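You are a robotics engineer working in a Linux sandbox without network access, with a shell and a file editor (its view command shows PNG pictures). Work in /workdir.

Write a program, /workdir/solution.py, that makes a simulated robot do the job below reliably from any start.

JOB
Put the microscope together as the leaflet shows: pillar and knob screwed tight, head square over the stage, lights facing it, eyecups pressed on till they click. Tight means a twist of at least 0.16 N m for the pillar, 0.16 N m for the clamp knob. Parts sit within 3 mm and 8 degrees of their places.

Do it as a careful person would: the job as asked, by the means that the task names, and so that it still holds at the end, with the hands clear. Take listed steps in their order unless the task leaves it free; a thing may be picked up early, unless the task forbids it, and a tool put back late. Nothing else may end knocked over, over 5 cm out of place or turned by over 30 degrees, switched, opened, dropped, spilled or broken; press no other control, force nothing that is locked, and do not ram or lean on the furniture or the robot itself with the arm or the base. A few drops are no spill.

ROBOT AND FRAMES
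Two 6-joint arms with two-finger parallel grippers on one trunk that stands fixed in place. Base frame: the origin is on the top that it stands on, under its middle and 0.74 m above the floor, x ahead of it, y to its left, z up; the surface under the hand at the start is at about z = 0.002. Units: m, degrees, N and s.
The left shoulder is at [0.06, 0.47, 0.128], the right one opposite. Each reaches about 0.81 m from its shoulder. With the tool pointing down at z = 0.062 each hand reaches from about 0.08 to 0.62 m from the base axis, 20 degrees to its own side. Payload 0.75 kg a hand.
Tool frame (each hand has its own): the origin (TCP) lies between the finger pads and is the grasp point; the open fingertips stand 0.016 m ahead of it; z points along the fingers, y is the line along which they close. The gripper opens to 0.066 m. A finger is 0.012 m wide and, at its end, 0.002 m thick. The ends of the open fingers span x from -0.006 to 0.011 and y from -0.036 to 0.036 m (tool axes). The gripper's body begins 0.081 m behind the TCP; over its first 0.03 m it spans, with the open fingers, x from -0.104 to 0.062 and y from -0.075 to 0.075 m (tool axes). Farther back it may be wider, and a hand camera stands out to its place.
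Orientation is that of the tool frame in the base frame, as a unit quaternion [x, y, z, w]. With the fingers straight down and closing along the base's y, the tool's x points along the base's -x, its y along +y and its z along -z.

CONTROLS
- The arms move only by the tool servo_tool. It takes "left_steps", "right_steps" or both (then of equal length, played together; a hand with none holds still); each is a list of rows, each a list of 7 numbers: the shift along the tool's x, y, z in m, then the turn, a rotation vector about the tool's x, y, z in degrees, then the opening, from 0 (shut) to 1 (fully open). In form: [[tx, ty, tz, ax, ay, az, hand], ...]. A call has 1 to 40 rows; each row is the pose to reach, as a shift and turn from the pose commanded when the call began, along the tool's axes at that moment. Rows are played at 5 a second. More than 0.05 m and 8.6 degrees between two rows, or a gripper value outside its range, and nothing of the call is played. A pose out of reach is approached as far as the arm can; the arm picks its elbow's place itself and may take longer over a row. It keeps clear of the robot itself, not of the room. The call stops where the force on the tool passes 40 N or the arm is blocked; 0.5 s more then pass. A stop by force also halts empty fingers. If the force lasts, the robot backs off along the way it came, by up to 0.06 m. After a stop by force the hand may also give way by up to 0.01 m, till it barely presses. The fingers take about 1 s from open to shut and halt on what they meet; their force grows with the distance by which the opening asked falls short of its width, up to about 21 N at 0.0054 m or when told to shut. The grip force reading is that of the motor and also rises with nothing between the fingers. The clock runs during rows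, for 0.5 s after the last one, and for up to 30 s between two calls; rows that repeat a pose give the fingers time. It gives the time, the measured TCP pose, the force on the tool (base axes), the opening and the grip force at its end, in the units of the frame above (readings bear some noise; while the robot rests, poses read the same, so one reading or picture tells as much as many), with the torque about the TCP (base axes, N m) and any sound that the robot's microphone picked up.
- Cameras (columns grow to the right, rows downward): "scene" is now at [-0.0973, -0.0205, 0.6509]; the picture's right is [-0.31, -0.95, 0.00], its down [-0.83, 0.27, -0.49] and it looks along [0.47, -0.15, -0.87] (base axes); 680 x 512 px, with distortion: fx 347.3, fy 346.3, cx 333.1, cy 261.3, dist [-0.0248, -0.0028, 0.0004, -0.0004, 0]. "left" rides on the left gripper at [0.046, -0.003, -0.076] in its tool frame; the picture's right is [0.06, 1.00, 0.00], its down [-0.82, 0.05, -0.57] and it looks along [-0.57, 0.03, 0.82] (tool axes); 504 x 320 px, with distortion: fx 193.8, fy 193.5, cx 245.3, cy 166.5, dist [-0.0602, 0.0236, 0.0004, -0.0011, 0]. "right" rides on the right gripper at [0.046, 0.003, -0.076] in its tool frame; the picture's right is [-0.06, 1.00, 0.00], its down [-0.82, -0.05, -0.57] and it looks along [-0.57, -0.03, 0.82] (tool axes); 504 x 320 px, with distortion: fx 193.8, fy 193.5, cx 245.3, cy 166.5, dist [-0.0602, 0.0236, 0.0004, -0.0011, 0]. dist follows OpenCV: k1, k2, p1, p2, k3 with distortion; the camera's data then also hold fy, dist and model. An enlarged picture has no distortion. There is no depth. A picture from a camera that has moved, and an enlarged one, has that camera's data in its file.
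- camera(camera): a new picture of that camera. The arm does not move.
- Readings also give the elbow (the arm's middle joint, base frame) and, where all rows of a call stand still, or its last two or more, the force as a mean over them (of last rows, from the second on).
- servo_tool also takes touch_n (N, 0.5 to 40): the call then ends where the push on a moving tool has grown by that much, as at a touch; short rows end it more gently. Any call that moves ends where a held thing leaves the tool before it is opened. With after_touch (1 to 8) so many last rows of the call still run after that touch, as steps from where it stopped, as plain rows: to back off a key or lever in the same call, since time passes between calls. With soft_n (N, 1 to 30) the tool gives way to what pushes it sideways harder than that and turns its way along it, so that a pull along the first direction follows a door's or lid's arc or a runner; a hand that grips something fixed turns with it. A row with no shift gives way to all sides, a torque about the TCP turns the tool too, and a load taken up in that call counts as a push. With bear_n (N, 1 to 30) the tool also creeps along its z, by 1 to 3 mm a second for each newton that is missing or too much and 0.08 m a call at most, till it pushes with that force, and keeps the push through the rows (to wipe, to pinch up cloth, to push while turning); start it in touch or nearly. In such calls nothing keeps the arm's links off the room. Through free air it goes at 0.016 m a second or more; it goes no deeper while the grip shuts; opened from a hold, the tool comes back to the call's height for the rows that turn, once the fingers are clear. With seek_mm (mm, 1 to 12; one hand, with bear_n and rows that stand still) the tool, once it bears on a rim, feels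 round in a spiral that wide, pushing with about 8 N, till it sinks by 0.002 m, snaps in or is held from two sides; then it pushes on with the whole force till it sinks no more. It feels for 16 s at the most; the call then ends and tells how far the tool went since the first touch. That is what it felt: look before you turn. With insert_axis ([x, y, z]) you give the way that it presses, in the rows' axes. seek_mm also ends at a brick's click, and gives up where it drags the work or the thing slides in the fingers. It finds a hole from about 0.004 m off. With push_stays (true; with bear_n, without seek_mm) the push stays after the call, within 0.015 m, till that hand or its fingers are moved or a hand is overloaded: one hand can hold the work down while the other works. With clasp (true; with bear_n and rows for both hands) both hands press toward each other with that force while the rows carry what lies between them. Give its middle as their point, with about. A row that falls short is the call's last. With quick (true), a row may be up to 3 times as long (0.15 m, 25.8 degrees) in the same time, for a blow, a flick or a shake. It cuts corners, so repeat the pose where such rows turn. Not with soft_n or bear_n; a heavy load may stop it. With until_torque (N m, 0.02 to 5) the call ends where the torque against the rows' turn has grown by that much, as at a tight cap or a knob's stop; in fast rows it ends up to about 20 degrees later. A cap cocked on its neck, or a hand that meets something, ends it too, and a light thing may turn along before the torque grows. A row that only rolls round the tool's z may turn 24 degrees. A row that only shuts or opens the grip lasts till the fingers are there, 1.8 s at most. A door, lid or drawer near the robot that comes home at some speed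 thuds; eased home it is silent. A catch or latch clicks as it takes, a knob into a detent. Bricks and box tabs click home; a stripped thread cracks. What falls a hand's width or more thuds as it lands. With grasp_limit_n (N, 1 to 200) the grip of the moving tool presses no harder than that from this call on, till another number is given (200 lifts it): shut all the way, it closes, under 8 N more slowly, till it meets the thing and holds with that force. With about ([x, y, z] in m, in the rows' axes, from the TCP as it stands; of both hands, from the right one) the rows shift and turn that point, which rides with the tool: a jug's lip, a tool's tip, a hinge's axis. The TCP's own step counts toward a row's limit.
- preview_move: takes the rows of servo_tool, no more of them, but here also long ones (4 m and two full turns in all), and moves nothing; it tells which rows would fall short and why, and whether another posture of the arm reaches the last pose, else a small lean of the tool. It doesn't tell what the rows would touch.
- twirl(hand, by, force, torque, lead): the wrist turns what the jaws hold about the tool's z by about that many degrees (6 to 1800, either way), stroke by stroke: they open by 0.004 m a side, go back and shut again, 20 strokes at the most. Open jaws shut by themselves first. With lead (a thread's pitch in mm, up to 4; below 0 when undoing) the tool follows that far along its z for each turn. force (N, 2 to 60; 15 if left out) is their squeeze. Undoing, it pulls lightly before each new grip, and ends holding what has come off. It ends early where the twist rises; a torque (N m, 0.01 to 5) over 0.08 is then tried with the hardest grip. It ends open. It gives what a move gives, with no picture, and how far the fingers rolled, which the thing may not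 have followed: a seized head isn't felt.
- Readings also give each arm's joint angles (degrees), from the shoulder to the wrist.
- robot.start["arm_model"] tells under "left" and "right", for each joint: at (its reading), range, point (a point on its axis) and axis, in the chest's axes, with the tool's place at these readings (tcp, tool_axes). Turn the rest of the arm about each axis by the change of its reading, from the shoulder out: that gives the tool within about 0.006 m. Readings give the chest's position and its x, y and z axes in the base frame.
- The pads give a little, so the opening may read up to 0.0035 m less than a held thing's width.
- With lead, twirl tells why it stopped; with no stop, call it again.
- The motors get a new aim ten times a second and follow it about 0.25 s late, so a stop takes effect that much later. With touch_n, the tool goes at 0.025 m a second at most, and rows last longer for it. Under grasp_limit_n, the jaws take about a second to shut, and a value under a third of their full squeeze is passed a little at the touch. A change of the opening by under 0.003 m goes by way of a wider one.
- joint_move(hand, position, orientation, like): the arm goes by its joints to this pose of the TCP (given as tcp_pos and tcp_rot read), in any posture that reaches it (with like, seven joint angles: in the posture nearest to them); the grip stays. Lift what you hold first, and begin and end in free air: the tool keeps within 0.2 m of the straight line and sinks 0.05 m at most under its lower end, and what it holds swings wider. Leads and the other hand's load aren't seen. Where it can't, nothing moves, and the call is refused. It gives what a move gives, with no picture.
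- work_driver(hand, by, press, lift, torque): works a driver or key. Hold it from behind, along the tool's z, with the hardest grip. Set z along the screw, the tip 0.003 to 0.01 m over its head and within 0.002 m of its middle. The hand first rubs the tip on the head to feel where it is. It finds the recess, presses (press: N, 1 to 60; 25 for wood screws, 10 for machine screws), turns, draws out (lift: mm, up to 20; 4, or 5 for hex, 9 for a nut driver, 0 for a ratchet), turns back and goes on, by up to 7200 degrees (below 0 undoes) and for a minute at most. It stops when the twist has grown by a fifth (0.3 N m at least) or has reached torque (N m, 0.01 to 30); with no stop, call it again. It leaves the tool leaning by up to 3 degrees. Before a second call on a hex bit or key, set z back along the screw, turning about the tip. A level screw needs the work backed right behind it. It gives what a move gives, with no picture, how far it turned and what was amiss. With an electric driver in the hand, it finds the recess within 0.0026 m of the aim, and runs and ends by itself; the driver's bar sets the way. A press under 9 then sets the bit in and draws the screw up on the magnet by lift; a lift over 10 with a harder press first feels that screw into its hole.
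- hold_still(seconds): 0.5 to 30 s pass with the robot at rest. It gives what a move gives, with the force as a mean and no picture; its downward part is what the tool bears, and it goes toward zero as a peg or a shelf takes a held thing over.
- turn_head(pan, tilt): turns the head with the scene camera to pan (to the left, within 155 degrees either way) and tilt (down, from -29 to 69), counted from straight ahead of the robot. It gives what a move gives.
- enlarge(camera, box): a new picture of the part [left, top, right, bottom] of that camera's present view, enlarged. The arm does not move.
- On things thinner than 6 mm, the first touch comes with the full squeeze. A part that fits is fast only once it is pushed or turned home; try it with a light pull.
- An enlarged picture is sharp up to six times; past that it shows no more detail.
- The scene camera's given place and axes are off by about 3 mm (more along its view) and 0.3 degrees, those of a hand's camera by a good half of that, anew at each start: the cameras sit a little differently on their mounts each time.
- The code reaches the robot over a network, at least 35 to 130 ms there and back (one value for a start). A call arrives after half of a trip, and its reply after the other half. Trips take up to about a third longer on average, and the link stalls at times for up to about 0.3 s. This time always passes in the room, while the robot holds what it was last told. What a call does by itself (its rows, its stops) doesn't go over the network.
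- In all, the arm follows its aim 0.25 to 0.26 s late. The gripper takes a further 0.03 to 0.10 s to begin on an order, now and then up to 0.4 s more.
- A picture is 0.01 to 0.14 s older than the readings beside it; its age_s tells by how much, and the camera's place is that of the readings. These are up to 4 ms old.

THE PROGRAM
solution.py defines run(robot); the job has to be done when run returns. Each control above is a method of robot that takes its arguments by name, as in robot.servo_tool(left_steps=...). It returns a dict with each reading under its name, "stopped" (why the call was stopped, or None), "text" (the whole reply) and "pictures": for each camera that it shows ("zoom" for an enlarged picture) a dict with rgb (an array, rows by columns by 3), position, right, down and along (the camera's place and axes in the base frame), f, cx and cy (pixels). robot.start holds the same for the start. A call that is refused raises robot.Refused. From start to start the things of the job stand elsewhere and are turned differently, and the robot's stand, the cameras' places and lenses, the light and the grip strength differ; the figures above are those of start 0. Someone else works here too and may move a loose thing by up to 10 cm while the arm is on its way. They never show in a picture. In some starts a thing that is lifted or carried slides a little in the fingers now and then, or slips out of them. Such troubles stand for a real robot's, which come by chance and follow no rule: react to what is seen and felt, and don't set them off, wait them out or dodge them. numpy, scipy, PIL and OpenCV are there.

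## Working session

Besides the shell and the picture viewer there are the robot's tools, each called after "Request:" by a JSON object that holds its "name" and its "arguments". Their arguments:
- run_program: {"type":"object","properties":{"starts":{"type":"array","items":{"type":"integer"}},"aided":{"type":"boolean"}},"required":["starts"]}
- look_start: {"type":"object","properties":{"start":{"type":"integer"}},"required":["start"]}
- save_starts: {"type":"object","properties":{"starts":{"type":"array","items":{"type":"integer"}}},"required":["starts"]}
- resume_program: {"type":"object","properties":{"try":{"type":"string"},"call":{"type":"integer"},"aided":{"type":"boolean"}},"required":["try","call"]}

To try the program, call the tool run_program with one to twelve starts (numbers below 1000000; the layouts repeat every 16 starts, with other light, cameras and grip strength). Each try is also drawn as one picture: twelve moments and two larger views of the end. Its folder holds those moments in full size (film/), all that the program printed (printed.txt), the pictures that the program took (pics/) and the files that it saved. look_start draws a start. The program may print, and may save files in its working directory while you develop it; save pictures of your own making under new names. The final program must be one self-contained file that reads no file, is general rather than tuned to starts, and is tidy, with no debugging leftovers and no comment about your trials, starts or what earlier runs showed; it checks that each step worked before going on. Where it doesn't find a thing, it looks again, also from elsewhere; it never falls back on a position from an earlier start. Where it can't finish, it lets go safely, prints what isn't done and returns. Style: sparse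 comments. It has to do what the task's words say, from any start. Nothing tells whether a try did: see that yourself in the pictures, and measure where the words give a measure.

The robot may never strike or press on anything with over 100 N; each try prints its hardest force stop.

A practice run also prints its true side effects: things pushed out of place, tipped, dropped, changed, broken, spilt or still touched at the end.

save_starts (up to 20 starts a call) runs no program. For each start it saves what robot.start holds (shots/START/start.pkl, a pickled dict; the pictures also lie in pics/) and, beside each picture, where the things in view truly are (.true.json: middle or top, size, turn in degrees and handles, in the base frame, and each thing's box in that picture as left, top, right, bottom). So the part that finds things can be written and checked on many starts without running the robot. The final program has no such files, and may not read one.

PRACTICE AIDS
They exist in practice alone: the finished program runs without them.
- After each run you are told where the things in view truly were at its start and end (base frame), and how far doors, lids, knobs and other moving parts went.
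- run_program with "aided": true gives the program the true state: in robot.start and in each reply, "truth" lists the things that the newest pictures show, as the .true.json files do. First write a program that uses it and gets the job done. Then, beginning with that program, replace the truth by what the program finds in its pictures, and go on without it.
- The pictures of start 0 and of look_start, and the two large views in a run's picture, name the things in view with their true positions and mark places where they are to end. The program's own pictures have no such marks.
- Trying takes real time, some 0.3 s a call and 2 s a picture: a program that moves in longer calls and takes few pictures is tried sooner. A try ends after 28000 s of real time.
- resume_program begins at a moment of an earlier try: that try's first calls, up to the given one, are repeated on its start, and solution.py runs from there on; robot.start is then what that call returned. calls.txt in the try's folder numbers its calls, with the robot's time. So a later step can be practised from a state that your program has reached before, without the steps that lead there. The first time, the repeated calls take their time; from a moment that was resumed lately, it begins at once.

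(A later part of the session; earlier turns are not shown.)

View /tmp/a.png

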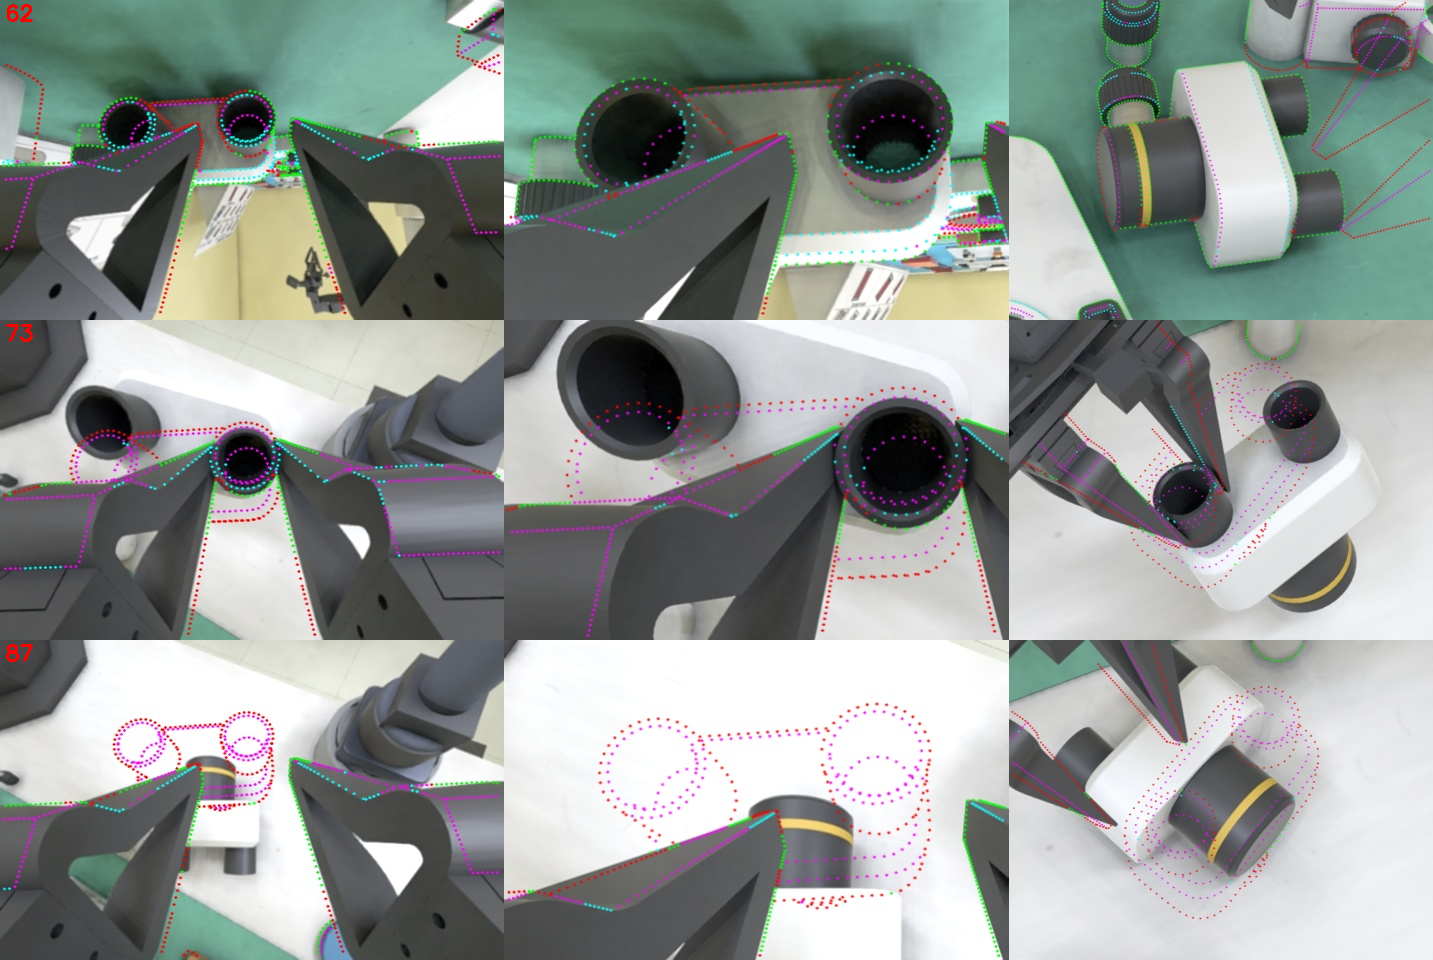

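```bash
cd /workdir; wc -l src/*.py; cat src/d_parts.py; cat src/f_scan.py
```

```text
    98 src/a_geom.py
    40 src/b_kin.py
   162 src/c_mesh.py
    76 src/d_parts.py
   224 src/e_view.py
   198 src/f_scan.py
   230 src/g_arm.py
   308 src/h_plan.py
   353 src/i_bench.py
   224 src/j_hands.py
   390 src/k_job.py
  2303 total


# ---------------------------------------------------------------- the parts (sizes in mm)

STAGE, STUD, SOCKET, TUBE = -35.1, 61.9, 54.1, 31.0
NECK = [(0, 0, 36.8), (0, 0, 54.2), (3.9, 0, 62.3), (10, 0, 64.6)]


def socket(x, y, foot, top, colour):
    walls = [piece([(r, z)], colour, shift(x, y, 0), (half - r,) * 2, 12)[0]
             for r, half, z in ((5.5, 9.9, foot), (5.5, 9.9, top), (0.8, 6.7, top), (0.1, 5.2, top - 1.5), (0.1, 5.2, foot))]
    return np.concatenate(walls), [colour] * 4


MESHES = {
    'base': Mesh(
        piece([(0, 0), (21.6, 0), (21.6, 17), (0, 17)], WHITE, half=(48.4, 71.4), sides=16),
        piece([(36, 17), (36, 21), (32, 21), (30.5, 19.5), (30.5, 18.5), (0, 18.5)], [WHITE] * 4 + [BLACK], shift(0, STAGE, 0)),
        piece([(20.2, 17), (20.2, 20), (4.6, 20), (4.6, 30), (0, 30)], [WHITE, WHITE, STEEL, STEEL], shift(0, STUD, 0), sides=24),
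        *[socket(x, STAGE, 17, 28.4, BLACK) for x in (-SOCKET, SOCKET)]),
    'plate': Mesh(piece([(0, 0), (29.8, 0), (29.8, 8), (0, 8)], BLUE, sides=48)),
    'light': Mesh(
        block((-4.75, -4.75, 0), (4.75, 4.75, 10), STEEL),
        piece([(0, 10), (7.8, 10), (7.8, 33.9), (5, 36.8), (0, 36.8)], BLACK, sides=24),
        *[rod(a, b, 2.8, STEEL) for a, b in zip(NECK, NECK[1:])],
        piece([(0, 0), (4.4, 0), (6.9, 4.1), (6.9, 14.8), (5, 14.8), (0, 14.8)], [BLACK] * 4 + [STEEL],
              pose(rot(EY, 128), (9.2, 0, 64.8)), sides=24)),
    'pillar': Mesh(piece([(0, 0), (15, 0), (15, 95), (10, 95), (10, 138), (3.6, 138), (3.6, 148), (0, 148)], STEEL)),
    'bracket': Mesh(
        piece([(10.2, 0), (17, 0), (17, 44.5), (10.2, 44.5), (10.2, 0)], WHITE, shift(0, STUD - STAGE, 0)),
        piece([(25.3, 13.5), (31, 13.5), (31, 30), (25.3, 30), (25.3, 13.5)], WHITE),
        block((-15.8, 28.4, 1), (15.8, 82.5, 43.4), WHITE),
        *[rod((s * 15.9, 47.3, 23.6), (s * 28.5, 47.3, 23.6), 13.8, BLACK, 24) for s in (-1, 1)]),
    'knob': Mesh(piece([(0, 0), (9.9, 0), (9.9, 12.1), (16.6, 12.1), (16.6, 21.2), (14.9, 23), (0, 23)], BLACK)),
    'head': Mesh(
        piece([(0, 0), (24.3, 0), (24.3, 10.5), (24.3, 15), (24.3, 42.3)], [BLACK, BLACK, WOOD, BLACK]),
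        piece([(0, 42.3), (16, 42.3), (16, 74.6), (11, 79.7), (0, 79.7)], WHITE, half=(32, 11.5), sides=16),
        *[piece([(14.9, 79.7), (14.9, 103), (12.6, 103), (11.6, 101), (11.6, 81), (0, 81)], BLACK, shift(x, 0, 0))
          for x in (-TUBE, TUBE)]),
    'eyepiece': Mesh(piece([(0, 0), (11.35, 0), (11.35, 18.8), (14.7, 18.8), (14.7, 32.8), (12.9, 32.8), (12.9, 37.3),
                            (11.8, 39.2), (8, 39.2), (0, 39.2)], [STEEL] * 2 + [BLACK] * 6 + [BLUE])),
    'eyecup': Mesh(piece([(13.8, 0), (16.5, 0), (16.5, 5), (19, 18.8), (15.5, 18.8), (13.8, 5), (13.8, 0)],
                         [GREY, BLACK, BLACK, GREY, GREY, GREY])),
    'rack': Mesh(
        piece([(0, 0), (3, 0), (3, 10), (0, 10)], WOOD, half=(25, 82), sides=8),
        *[socket(0, y, 10, 22, WOOD) for y in (-61, 0)], rod((0, 61, 10), (0, 61, 20), 5, WOOD)),
}
COUNT = {'base': 1, 'head': 1, 'bracket': 1, 'rack': 1, 'pillar': 1, 'plate': 1, 'eyepiece': 2, 'eyecup': 2, 'knob': 1, 'light': 2}
ROUND = ('plate', 'pillar', 'knob', 'eyepiece', 'eyecup')
FLAT = ('rack', 'plate')
SQUAT = ('knob', 'eyepiece', 'eyecup')
SLEEVE = vec(0, STUD - STAGE, 0) * MM

# The directions in a part that can point up when it rests: the usual ones, and those after a fall.
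USUAL = {kind: [EZ] for kind in COUNT} | {
    'pillar': [EZ, vec(1, 0, 0)],
    'light': [vec(-0.96, 0, 0.28)] + [vec(x, s * y, z) for x, y, z in ((-0.07, 1, 0.02), (-0.7, 0.7, 0.1), (0.6, 0.8, 0)) for s in (-1, 1)]}
FALLEN = {
    'eyepiece': [vec(1, 0, -0.17), vec(1, 0, 0), -EZ], 'eyecup': [vec(1, 0, -0.13), -EZ], 'knob': [vec(1, 0, -0.5), EX, -EZ],
    'head': [EY, -EY, -EZ], 'bracket': [-EZ, vec(1, 0.15, 0), vec(-1, 0.15, 0)]}

FINGER = [(-81, -25, 22, 5.7, 21.5), (-61, -25, 23, 5.7, 21.5), (-54, -26, 29, 5, 21), (-47, -24, 27, 4.4, 19),
          (-41, -22, 20.5, 3.8, 17), (16.3, -2.5, 7.7, 0, 2.6)]
FINGERS = [Mesh(loft(FINGER, ROBOT)), Mesh(loft([(z, x0, x1, -y1, -y0) for z, x0, x1, y0, y1 in FINGER], ROBOT))]
PALM = Mesh(block((-32, -75, -111), (32, 75, -81), ROBOT), block((30, -16, -111), (62, 16, -64), ROBOT),
            block((-104, -30, -155), (-30, 30, -88), ROBOT), block((-45, -45, -240), (45, 45, -111), ROBOT))
MAST = Mesh(piece([(50, 0), (50, 45), (38, 50), (27, 75), (27, 110), (0, 110)], ROBOT, shift(4, 0, 0)),
            rod((0, 0, 100), (-150, 0, 500), 15, ROBOT))
FOOT = Mesh(piece([(105, 0), (105, 25), (68, 25), (68, 170), (0, 170)], ROBOT))
LINK = Mesh(rod((0, 0, -50), (0, 0, 350), 60, ROBOT))


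def resting(kind, up, yaw=0.0, at=(0, 0), floor=0.001):
    """The pose of a part that lies on the floor with its middle over a point."""
    mesh, R = MESHES[kind], rot(EZ, yaw) @ swing(up, EZ)
    return pose(R, np.r_[at[:2] - (R @ mesh.middle)[:2], floor - (mesh.points @ R[2]).min()])


# ---------------------------------------------------------------- finding parts

MAP_SCALE = 1100
DOWN = np.column_stack([-EY, -EX, -EZ])


def map_of(views, area, walls):
    """The views of one camera, joined as if it had looked straight down at the area (x0, x1, y0, y1)."""
    x0, x1, y0, y1 = area
    eye = views[0].eye
    size = int((y1 - y0) * MAP_SCALE), int((x1 - x0) * MAP_SCALE)
    top = View(np.zeros((size[1], size[0], 3), np.float32), eye[2] * MAP_SCALE,
               vec(y1 - eye[1], x1 - eye[0]) * MAP_SCALE, Body(local=pose(DOWN, eye)))
    top.seen = np.zeros(size[::-1], bool)
    for view in views:
        H = view.K @ view.camera.T[:3, :3].T @ DOWN @ np.linalg.inv(top.K)
        rgb, seen = (cv2.warpPerspective(a, H, size, flags=cv2.INTER_LINEAR | cv2.WARP_INVERSE_MAP)
                     for a in (view.rgb, np.ones(view.rgb.shape[:2], np.float32)))
        seen = seen > 0.999
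        top.rgb[seen] = rgb[seen]
        top.seen |= seen
    at, hidden = top.project(walls[walls[:, 2] < 0.7 * eye[2]]), np.zeros(size[::-1], np.uint8)
    hidden[tuple(at[top.shows(at)].astype(int).T[::-1])] = 1
    top.table = top.seen & (cv2.morphologyEx(hidden, cv2.MORPH_CLOSE, np.ones((25, 25))) == 0)
    return top


def edge_maps(top):
    """For each material and each of 16 directions, how well an edge of it shows near each pixel."""
    gx, gy = (cv2.Sobel(top.rgb, -1, *d) / 4 for d in ((1, 0), (0, 1)))
    xx, yy, xy = (np.sum(a * b, 2) for a, b in ((gx, gx), (gy, gy), (gx, gy)))
    slope = np.sqrt((xx + yy + np.hypot(xx - yy, 2 * xy)) / 2) * cv2.erode(top.seen.astype(np.uint8), np.ones((7, 7)))
    v, u = np.nonzero(slope > 0.04)
    turn = np.arctan2(2 * xy[v, u], (xx - yy)[v, u]) / 2
    at, normal = np.column_stack([u, v]), np.column_stack([np.cos(turn), np.sin(turn)])
    pick = lambda a, k: a[tuple(np.clip(np.round(at + k * normal), 0, top.size - 1).astype(int).T[::-1])]
    ridge = slope[v, u] >= np.maximum(pick(slope, 1), pick(slope, -1))
    sides = pick(top.rgb, -2.3)[ridge], pick(top.rgb, 2.3)[ridge]
    v, u, turn = v[ridge], u[ridge], turn[ridge] * 8 / np.pi
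    maps = np.zeros((ROBOT, 16) + slope.shape, np.uint8)
    for material in range(ROBOT):
        for flip in (0, 1):
            weight = edge_weight(sides[flip], sides[1 - flip], slope[v, u], np.full(len(v), material), np.full(len(v), NOTHING))
            for k in (-1, 0, 1):
                way = np.round(turn).astype(int) + k
                maps[material, (way + 8 * flip) % 16, v, u] = 255 * weight * ramp(np.abs(way - turn), 1.6, 0.7)
        for layer in maps[material]:
            layer[:] = np.maximum(cv2.dilate(layer, np.ones((3, 3))), cv2.dilate(layer, np.ones((7, 7))) // 4 * 3)
    return maps


def scan(top, maps, kind, ups, area, floor, most):
    """The likeliest poses of a part in the area, from laying its outline over the edge maps."""
    mesh, eye = MESHES[kind], top.eye
    step = 0.003 if mesh.radius < 0.05 else 0.004
    x, y = np.meshgrid(np.arange(area[0], area[1], step), np.arange(area[2], area[3], step))
    u, v = np.clip(top.project(np.column_stack([x.ravel(), y.ravel(), 0 * x.ravel()])), 0, top.size - 1).astype(int).T
    spots = ((eye[1] - y) + 1j * (eye[0] - x)).ravel().astype(np.complex64)[top.table[v, u]]
    probe = View(np.empty((4000, 4000, 0)), top.f, vec(2000, 2000), top.camera)
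    height, width = maps.shape[2:]
    band = np.round(np.abs(spots) / (0.25 * eye[2]) - 0.5)
    found = []
    for up in ups:
        still = kind in ROUND and abs(up[2]) == 1
        yaws = [0] if still else np.linspace(0, 360, int(np.clip(900 * mesh.radius, 24, 80)), endpoint=False)
        for b in np.unique(band):
            radius, here = (b + 0.5) * 0.25 * eye[2], spots[band == b]
            far, outward = np.abs(here), here / (np.abs(here) + 1e-9)
            turn = np.angle(here) * 8 / np.pi
            for yaw in yaws:
                body = Body(mesh, resting(kind, up, yaw, eye[:2] - (0, radius), floor))
                o = Outline(probe, body, spacing=3, most=120)
                k = np.flatnonzero(~o.faint)
                k = k[np.argsort(np.arange(len(k)) * 0.618 % 1)]
                points = apply(body.T, o.local[k]) - eye
                offset = (-points[:, 1] - radius - 1j * points[:, 0]).astype(np.complex64)
                gain = (-top.f / points[:, 2]).astype(np.float32)
                way = np.arctan2(o.normal[k, 1], o.normal[k, 0]) * 8 / np.pi + 8 * (o.sides[0, k] > o.sides[1, k]) + 32.5
                material = o.sides[:, k].min(0)
                alive, total = np.arange(len(here)), np.zeros(len(here))
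                for part, need in ((slice(0, 5), 0.25), (slice(5, 16), 0.35), (slice(16, None), 0.4)):
                    p = (far[alive, None] + offset[part]) * gain[part] * outward[alive, None]
                    u = np.clip(p.real + top.centre[0] + 0.5, 0, width - 1).astype(int)
                    v = np.clip(p.imag + top.centre[1] + 0.5, 0, height - 1).astype(int)
                    total[alive] += maps[material[part], (turn[alive, None] + way[part]).astype(int) & 15, v, u].sum(1)
                    alive = alive[total[alive] > need * 255 * min(part.stop or len(k), len(k))]
                for i in alive[np.argsort(-total[alive])[:40]]:
                    found.append((total[i] / 255 / len(k), up, yaw - turn[i] * 22.5, eye[:2] - (here[i].imag, here[i].real)))
    poses = []
    for _, up, yaw, at in sorted(found, key=lambda f: -f[0])[:1500]:
        T = resting(kind, up, yaw, at, floor)
        if all(apart(kind, T, other) > 0.012 for other in poses):
            poses.append(T)
            if len(poses) == most:
                break
    return poses


def apart(kind, A, B):
    """How far the farthest point of a part moves from one pose to the other."""
    points = MESHES[kind].points[::7]
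    if kind in ROUND:
        points = points * EZ
    return float(np.linalg.norm(apply(A, points) - apply(B, points), axis=1).max())


def colour_share(view, body, others):
    """How much of the body's visible surface has its proper colour, and how much of it is in view."""
    points = apply(body.T, body.mesh.skin[::max(1, len(body.mesh.skin) // 300)])
    at = view.project(points)
    rays = view.rays(at)
    _, colour, _, who = cast(view.scene(body, others), view.eye, rays)
    mine = (who == 0) & view.shows(at)
    if not mine.any():
        return 0.0, 0.0
    return float(likeness(view.sample(at[None, mine])[0])[np.arange(mine.sum()), colour[mine]].mean()), float(mine.mean())


def quality(view, body, others):
    """From 0 to 1: how well the view bears out that the body is where it is thought to be."""
    o = Outline(view, body, others, spacing=4)
    if len(o.at) < 12:
        return 0.0
    width = max(1.2, 0.4 * view.scale(body.middle) * MM)
    o.search(3 * width)
    found = ramp(o.match(width)[1] / np.where(o.faint, 0.4, 1), 0.1, 0.7)
    weight = np.where(o.faint, 0.3, 1)
    colours, visible = colour_share(view, body, others)
    return float(found @ weight / (weight.sum() + 2) * ramp(colours, 0.3, 0.85) * ramp(visible, -0.5, 0.6))


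def lying_doubt(body):
    """What is known of a part's pose from its lying on the table, or on something low."""
    if abs(body.T[2, 2]) < 0.9:
        along = unit(body.T[:3, 2] * (1, 1, 0) + 1e-6)
        return doubt((6, 6, 2), (25, 6, 20), np.column_stack([along, np.cross(EZ, along), EZ]))
    return doubt((6, 6, 0.7), (1.5, 1.5, 0.3) if body.kind in ROUND else (0.3, 0.3, 20))


def detect(top, wanted, known, area, ups=USUAL, floor=0.001, guesses=()):
    """Bodies for the wanted kinds, the plainest ones first; a guess is a kind, a pose, and how much it is favoured."""
    maps, offers = edge_maps(top), []
    for kind in dict.fromkeys(wanted):
        poses = scan(top, maps, kind, ups.get(kind, []), area, floor, 24 if kind == 'light' else 8)
        for T, favour in [(T, 0.0) for T in poses] + [(T, favour) for k, T, favour in guesses if k == kind]:
            body = Body(MESHES[kind], T, kind=kind)
            body.favour = favour
            fit([top], [body], {body: lying_doubt(body)}, known, (4, 2.5, 1.5), most=150)
            offers.append(body)
    wanted, bodies = list(wanted), []
    while offers:
        others = known + bodies
        scores = [quality(top, b, others) for b in offers]
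        best = offers[int(np.argmax([s * (1 + 2 * b.mesh.radius + b.favour) for s, b in zip(scores, offers)]))]
        best.score = scores[offers.index(best)]
        if best.score < 0.45:
            break
        offers.remove(best)
        if not any(overlap(top, best, b) for b in others if b.kind == best.kind or not best.favour):
            bodies.append(best)
            wanted.remove(best.kind)
        offers = [b for b in offers if b.kind in wanted]
    return bodies


def overlap(view, a, b):
    """Whether two bodies claim the same room or, if they are alike, the same piece of the view."""
    a, b = sorted((a, b), key=lambda body: body.mesh.radius)
    if norm(a.middle - b.middle) > a.mesh.radius + b.mesh.radius or {a.kind, b.kind} in [{'light', kind} for kind in FLAT]:
        return False
    mine, its = (apply(body.T, body.mesh.skin) for body in (a, b))
    if a.kind == b.kind and np.mean(cKDTree(view.project(its)).query(view.project(mine))[0] < 2) > 0.6:
        return True
    return np.mean(cKDTree(its).query(mine)[0] < 0.004) > (0.3 if a.kind != 'light' or b.kind == 'light' else 0.5)


def find_lie(part, known, views, others):
    """Tries the poses that look much like the part's own: a light's head turned aside, a squat part tipped over."""
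    if part.kind == 'light':
        poses = [part.T @ pose(rot(EZ, turn)) for turn in (45, -45, 90, -90, 135, -135, 180)]
    else:
        poses = [resting(part.kind, up, yaw, part.middle, lowest(part))
                 for up in [EZ] + FALLEN[part.kind] for yaw in range(0, 360, 360 if abs(up[2]) == 1 else 45)]
    best = (-1.0, None)
    for k, T in enumerate([part.T] + poses):
        part.T = T
        fit(views, [part], {part: known if part.kind == 'light' else lying_doubt(part)}, others, (8, 5, 3, 1.5), most=100)
        scores = sorted(quality(view, part, others) for view in views)[-2:]
        best = max(best, (np.mean(scores) + 0.04 * (k == 0) + 20 * min(lowest(part) + 0.002, 0), part.local), key=lambda b: b[0])
        if best[0] > 0.9 and part.kind == 'light':
            break
    part.local = best[1]


def lowest(body):
    return apply(body.T, body.mesh.points)[:, 2].min()
```

```bash
cd /workdir; cat src/h_plan.py
```

```text
# ---------------------------------------------------------------- planning

TABLE, TIP, STEEPEST = 0.002, 16.0, 62
FINGER_DOTS = [np.vstack([p[p[:, 2] > -0.02], q[q[:, 2] <= -0.02]]) for p, q in ((m.skin, m.dots(6 * MM)) for m in FINGERS)]
PALM_DOTS = PALM.dots(11 * MM)
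ROBOT_DOTS = np.vstack([MAST.dots(6 * MM)] + [FOOT.dots(6 * MM) + p * (1, 1, 0) for p in SHOULDER.values()])
KEPT_CLEAR = np.array([(2, s * 34, -11, 108) for s in (1, -1)] + [(-3, s * 32, -80, 136) for s in (1, -1)] + [(-96, 0, -105, 108)]) * MM
MAST_ZONES = [(vec(0.004, 0, 0), EZ, 0.042, 0.0415), (vec(0.004, 0, 0.1), unit(vec(-0.37, 0, 1)), 0.5, 0.072)]

# Where each part may be pinched: the point (mm), the width there, the way across, how far the tips may pass the point, and a cost.
PINCHES = {
    'plate': [((0, 0, 6), 59.6, EY, (3.0,), 0)],
    'light': [((0, 0, z), 15.6, EX, (7.0, 4.5, 2.5), cost) for z, cost in ((23, 0), (27, 0.15), (19, 0.3))]
    + [((0, 0, 45), 5.6, EX, (4.5, 2.5), 3), ((0, 0, 4), 9.5, EX, (4.5, 2.5), 3.5)],
    'pillar': [((0, 0, 83), 30, EY, (13.0,), 0), ((0, 0, 62), 30, EY, (10.0, 7.0), 0.15)],
    'bracket': [((0, 74, 30), 31.6, EX, (10.0,), 0), ((0, 60, 22), 42.4, EZ, (10.0,), 3)]
    + [((x, 47.3, 23.6), 27.6, EY, (4.0,), 3) for x in (-25, 25)],
    'knob': [((0, 0, 17.5), 33.2, EY, (10.0,), 0)],
    'head': [((0, 0, 66), 55, EY, (6.5,), 0), ((0, 0, 30), 48.6, EX, (8.0,), 3), ((0, 0, 22), 48.6, EX, (8.0,), 4)]
    + [((x, 0, 93), 29.8, EX, (8.0,), 3) for x in (-TUBE, TUBE)],
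    'eyepiece': [((0, 0, 27), 29.4, EY, (6.0,), 0)],
    'eyecup': [((0, 0, 14), 38, EY, (8.0,), 0)],
}
SCREWED = ('pillar', 'knob')
MAKESHIFT = 3


class Grasp:
    def __init__(self, mesh, point, width, closing, lean, depth, cost, play):
        self.point, self.closing, self.lean, self.depth, self.cost = vec(*point), closing, lean, depth, cost
        self.width, self.opening = width * MM, min(width * MM + play, WIDEST)
        self.tool = self.frame(closing)
        x, _, z = apply(inv(self.tool), mesh.points).T
        self.standoff = max(0.04, 0.03 - z[np.abs(x) < 0.022].min(initial=0))

    def frame(self, closing):
        R = tool_axes(rot(closing, self.lean) @ (EX if abs(closing[2]) == 1 else -EZ), closing)
        return pose(R, (self.point - R @ (0.3, 0, TIP - self.depth)) * MM)

    def tool_at(self, part):
        """The tool's pose for the part as it now lies, with the fingertips clear of what it lies on."""
        closing = self.closing
        if part.kind in ROUND + ('light',) and abs(part.T[2, 2]) < 0.9:
            across = unit(np.cross(part.T[2, :3], EZ))
            closing = across * np.sign(across @ closing)
        T = part.T @ self.frame(closing)
        short = max(lowest(part), 0) + 1.5 * MM - apply(T, finger_dots(self.opening))[:, 2].min()
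        return backed(T, max(short, 0) / -T[2, 2])


def grasps(part, cramped=False):
    """The ways to hold a part as it lies; the cramped ones open less and take it anywhere."""
    def closings(way):
        if part.kind == 'light':
            across = unit(np.cross(part.T[2, :3], EZ))
            return [across, -across] if part.T[2, 2] < 0.9 else [level(a) for a in range(0, 360, 45)]
        return [way] if part.kind in ROUND else [way, -way]

    options = [Grasp(part.mesh, point, width, closing, lean, depth, cost + 0.25 * k + 0.6 * (play < 0.016), play)
               for point, width, way, depths, cost in PINCHES[part.kind] if cramped or cost < MAKESHIFT
               for k, depth in enumerate(depths) for closing in closings(way) for play in (0.016, 0.009)[:1 + cramped]
               for lean in np.arange(-180, 180, 15 if cramped else 7.5)]
    tree = cKDTree(part.mesh.skin)

    def fits(grasp):
        hand = np.vstack([finger_dots(grasp.width + extra) for extra in (0.005, 0.016)] + [PALM_DOTS])
        hand = np.vstack([apply(backed(grasp.tool, d), hand) for d in (0, 0.012, 0.024)])
        hand = hand[np.all((hand > tree.mins - 2 * MM) & (hand < tree.maxes + 2 * MM), 1)]
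        return tree.query(hand, distance_upper_bound=2 * MM)[0].min(initial=1) > 1.6 * MM

    downs = [-T[2, :3] for T in twins(part.kind, part.T)[:2]]
    return [g for g in options if min(abs(g.lean) - 30, *(angle(g.tool[:3, 2], down) for down in downs)) < STEEPEST and fits(g)]


def finger_dots(width):
    return np.vstack([dots + sign * EY * width / 2 for dots, sign in zip(FINGER_DOTS, (1, -1))])


def twins(kind, T):
    """The poses in which a part looks just the same."""
    if kind not in ROUND:
        return [T, T @ pose(rot(EZ, 180))] if kind == 'head' else [T]
    if abs(T[2, 2]) > 0.9:
        return [T @ pose(rot(EZ, a)) for a in range(0, 360, 15)]
    return [T @ pose(rot(EZ, heading(T[2, :3]) + a)) for a in (0, 180)]


def backed(T, distance):
    return T @ shift(0, 0, -distance)


def raised(T, height):
    return shift(0, 0, height) @ T


class Room:
    """Tells how far a hand and its load stay from everything else."""

    def __init__(self, bodies, walls, watcher, shunned=()):
        self.watcher, self.shunned = watcher, shunned
        dots = np.vstack([walls, ROBOT_DOTS] + [apply(b.T, b.mesh.skin) for b in bodies])
        self.tree, roof = cKDTree(dots, 32, balanced_tree=False), np.full((256, 256), -1.0)
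        np.maximum.at(roof, self.cells(dots), dots[:, 2])
        self.roofs = {k: cv2.dilate(roof, np.ones((2 * k + 1,) * 2)) for k in (2, 3, 9, 16)}

    @staticmethod
    def cells(points):
        return tuple((points[:, :2].T * 100 + 128).astype(int))

    def free(self, points, cm=3):
        """The least distance from the points to anything, up to so many cm."""
        most = cm / 100
        points = points[points[:, 2] < self.roofs[cm][self.cells(points)] + most]
        for some in points[::12], points:
            most = self.tree.query(some, distance_upper_bound=most)[0].min(initial=most)
        return most

    def around(self, arm, q, widths, floor=TABLE):
        """The clearance of the fingers, and of the rest of the arm."""
        T, places, _ = chain(arm.side, q + arm.error[:6])
        T = moved(T, arm.error[6:])
        fingers, palm = apply(T, np.vstack([finger_dots(w) for w in widths])), apply(T, PALM_DOTS)
        forearm = self.free(np.linspace(places[2], places[3], 10), 9) - 0.05
        return (self.free(fingers, 2) if fingers[:, 2].min() > floor + 1.4 * MM else 0.0,
                min(self.free(palm, 3) - 0.004, palm[:, 2].min() - TABLE, forearm))

    def clearance(self, arm, q):
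        """The least clearance of the arm and of what it holds."""
        T, load = arm.true(q), [apply(arm.held.local, arm.held.mesh.skin[::3])] if arm.held else []
        points = apply(T, np.vstack(load + [[0, arm.width / 2, TIP * MM]]))
        return min(*self.around(arm, q, (max(arm.opening, arm.width),)), self.free(points), points[:, 2].min() - TABLE,
                   off_body(arm.side, T) + 0.006)


def off_body(side, T):
    """How far the gripper stays outside the zones that the robot keeps clear round the arm's foot and the mast."""
    p = KEPT_CLEAR[:, :3] @ np.swapaxes(T[..., :3, :3], -1, -2) + T[..., None, :3, 3]
    gaps = [np.linalg.norm(np.maximum(np.abs(p - SHOULDER[side] * (1, 1, 0)) - (0.024, 0.022, 0.036), 0), axis=-1)]
    for foot, way, length, slack in MAST_ZONES:
        along = np.clip((p - foot) @ way, 0, length)
        gaps.append(np.linalg.norm(p - foot - along[..., None] * way, axis=-1) + slack)
    return np.min(np.min(gaps, 0) - KEPT_CLEAR[:, 3], -1)


def posture_costs(arm, grasp, poses):
    """How awkward it is for the arm to hold a part in these poses."""
    T = poses @ grasp.tool
    tilt = np.degrees(np.arccos(np.clip(-T[..., 2, 2], -1, 1)))
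    if tilt.min() > STEEPEST:
        return tilt + np.inf
    stances = np.array([T, backed(T, grasp.standoff), raised(T, 0.045)])
    q, clear = arm.reach(stances, 6), off_body(arm.side, stances).min(0)
    cost = (tilt / 40) ** 2 + 0.3 * (q[0, ..., 3] / 90) ** 2 + 0.3 * (q[0, ..., 5] / 150) ** 4
    cost += 3 * ramp(q[..., 4].min(0), 35, 10) + 3 * ramp(q[..., 2].min(0), 40, 15) + 6 * ramp(clear, 0.025, -0.005) ** 2
    return np.where((tilt < STEEPEST) & (clear > -0.005) & (np.ptp(q, axis=0).max(-1) < 45), cost, np.inf)


class Site:
    """The poses that a part may have at one end of a move, and what it costs an arm to hold it there."""

    def __init__(self, room, part, poses):
        self.room, self.poses = room, np.array(poses)
        self.floor, self.bounds, self.costs = max(lowest(Body(part.mesh, poses[0])), 0), {}, {}

    def postures(self, arm, grasp):
        if (arm, grasp) not in self.bounds:
            self.bounds[arm, grasp] = posture_costs(arm, grasp, self.poses)
        return self.bounds[arm, grasp]

    def crowding(self, arm, grasp, T):
        stances = [(T, (grasp.opening, (grasp.opening + grasp.width) / 2, grasp.width))]
        stances += [(way(T, d), (grasp.opening,)) for way, far in ((backed, grasp.standoff), (raised, 0.035)) for d in (0.015, far)]
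        fingers = rest = np.inf
        for P, widths in stances:
            q = arm.joints(P)
            fingers, rest = np.minimum((fingers, rest), (0, 0) if q is None else self.room.around(arm, q, widths, self.floor))
            if fingers < 1.8 * MM or rest < 6 * MM:
                return np.inf
        sights = apply(T, np.array([[x, y, 0.012] for x in (-0.012, 0.012) for y in (-0.012, 0.012)]))
        hidden = np.mean(cast([Body(PALM, T)], self.room.watcher, unit(sights - self.room.watcher))[3] >= 0)
        failed = sum(norm(d[:3]) < 0.02 and norm(d[3:]) < 0.5 for d in (gap(T, P) for P in self.room.shunned))
        return 3 * ramp(fingers, 8 * MM, 1 * MM) ** 2 + 3 * ramp(rest, 22 * MM, 5 * MM) ** 2 + 0.8 * hidden + 2.5 * failed

    def best(self, arm, grasp):
        """The least cost, and the part's pose for it."""
        if (arm, grasp) not in self.costs:
            bounds, best = self.postures(arm, grasp), (np.inf, None)
            for k in np.argsort(bounds):
                if bounds[k] >= best[0] - 0.1:
                    break
                best = min(best, (bounds[k] + self.crowding(arm, grasp, self.poses[k] @ grasp.tool), self.poses[k]), key=lambda b: b[0])
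            self.costs[arm, grasp] = best
        return self.costs[arm, grasp]


class Anywhere:
    """The site of a part that is in the hand already, or that has no further goal."""

    def postures(self, arm, grasp):
        return np.zeros(1)

    def best(self, arm, grasp):
        return 0.0, None


class Move:
    def __init__(self, cost=np.inf, arm=None, grasp=None, start=None, end=None):
        self.cost, self.arm, self.grasp, self.start, self.end = cost, arm, grasp, start, end


def best_move(start, end, holds, limit=np.inf):
    """The cheapest of the holds (an arm and a grasp each) for taking a part from one site to the other."""
    best = Move(limit)
    holds = [hold for hold in holds if start.postures(*hold).min() < limit]
    bounds = [hold[1].cost + start.postures(*hold).min() + end.postures(*hold).min() for hold in holds]
    for k in np.argsort(bounds):
        if bounds[k] >= best.cost - 0.1:
            break
        arm, grasp = holds[k]
        first, A = start.best(arm, grasp)
        if grasp.cost + first + end.postures(arm, grasp).min() < best.cost:
            second, B = end.best(arm, grasp)
            best = min(best, Move(grasp.cost + first + second, arm, grasp, A, B), key=lambda m: m.cost)
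    return best if best.arm else Move()


def best_detour(room, part, start, end, stops, holds_in, holds_out, limit=30):
    """The cost of the cheapest way by one of the stops (a cost and its poses each), and the move to that stop."""
    if not stops:
        return np.inf, Move()
    poses = np.array([T for _, twin in stops for T in twin])
    firsts = np.cumsum([0] + [len(twin) for _, twin in stops[:-1]])
    bounds, usable = np.array([cost for cost, _ in stops]), []
    for site, holds in (start, holds_in), (end, holds_out):
        bound = np.full(len(stops), np.inf)
        usable.append([])
        for arm, grasp in sorted(holds, key=lambda hold: hold[1].cost + site.postures(*hold).min()):
            if site.postures(arm, grasp).min() < limit:
                here = grasp.cost + np.minimum.reduceat(posture_costs(arm, grasp, poses), firsts)
                if np.any(here + site.postures(arm, grasp).min() < np.minimum(bound + 1, limit)) and site.best(arm, grasp)[0] < limit:
                    bound = np.minimum(bound, here + site.best(arm, grasp)[0])
                    usable[-1].append((arm, grasp))
        bounds = bounds + bound
    best = (limit, Move())
    for k in np.argsort(bounds)[:60]:
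        if bounds[k] >= best[0] - 0.5:
            break
        stop, left = Site(room, part, stops[k][1]), best[0] - stops[k][0]
        onward = best_move(stop, end, usable[1], left).cost
        first = best_move(start, stop, usable[0], left - onward)
        if first.arm:
            best = (stops[k][0] + first.cost + onward, first)
    return best if best[1].arm else (np.inf, Move())


def lying_sides(part, up):
    """What may point up when the part is put on its side, the nearest to this direction first."""
    if part.kind in ('head', 'bracket'):
        return sorted((side for side in FALLEN[part.kind] if not side[2]), key=lambda side: angle(side, up))
    up = up * (1, 1, 0) if part.kind == 'light' else EX
    ups = [unit(up + 1e-9) * np.cos(a) + EZ * np.sin(a) for a in np.radians(np.arange(-25, 26))]
    return [min(ups, key=lambda u: part.mesh.middle * EZ @ u - (part.mesh.points @ u).min())]


def escape(room, arm):
    """Joint stations that lead out of a tight spot, upward and toward an easy posture."""
    stations, chance = [arm.q], np.random.default_rng(0)
    merit = lambda q: room.clearance(arm, q) + 0.15 * min(arm.true(q)[2, 3], 0.3) - 0.0004 * norm(q[1:5] - (0, 90, 0, 80))
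    for _ in range(20):
        steps = stations[-1] + chance.normal(size=(30, 6)) * (0.7, 0.7, 0.7, 1.5, 1.5, 1)
        stations.append(max(np.clip(steps, LIMITS[:, 0] + 2, LIMITS[:, 1] - 2), key=merit))
    return stations


def route(room, arm, T):
    """Joint stations from where the arm is to a pose, lifted as far as it takes to pass everything; None if there is no way."""
    end, best = arm.joints(T), (0.4, None)
    if end is None:
        raise Trouble(f'the {arm.side} arm does not reach')

    def above(P, height, drawn):
        Q = raised(P, max(height - P[2, 3], 0))
        inward = unit((SHOULDER[arm.side] - P[:3, 3]) * (1, 1, 0))
        for pull in np.arange(drawn, 0.2, 0.02):
            q = arm.joints(shift(inward * pull) @ Q)
            if q is not None and q[2] > 22 or pull == 0 and height <= P[2, 3]:
                return q
        return None

    ends = [(arm.T, room.clearance(arm, arm.q)), (T, max(room.clearance(arm, end), 0))]
    heights = np.r_[0, np.arange(min(arm.T[2, 3], T[2, 3]) + 0.03, 0.45, 0.035)]
    for (first, last), height in itertools.product(((0, 0), (0.05, 0), (0, 0.05), (-0.04, -0.04)), heights):
        stations = [arm.q, above(arm.T, height, first), above(T, height, last), end]
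        if any(q is None for q in stations) or max(np.abs(stations[k] - stations[k + 1]).max() for k in (0, 2)) > 100:
            continue
        share = 1.0
        for q in arm.paced(stations, 0.02):
            place = arm.true(q)[:3, 3]
            need = min([0.018] + [min(clear, 0.7 * clear) + 0.2 * norm(place - P[:3, 3]) for P, clear in ends])
            share = min(share, 1 + (room.clearance(arm, q) - need) / max(need, 0.002))
            if share < best[0]:
                break
        if share >= 1:
            return stations
        best = max(best, (share, stations), key=lambda b: b[0])
    return best[1]
```

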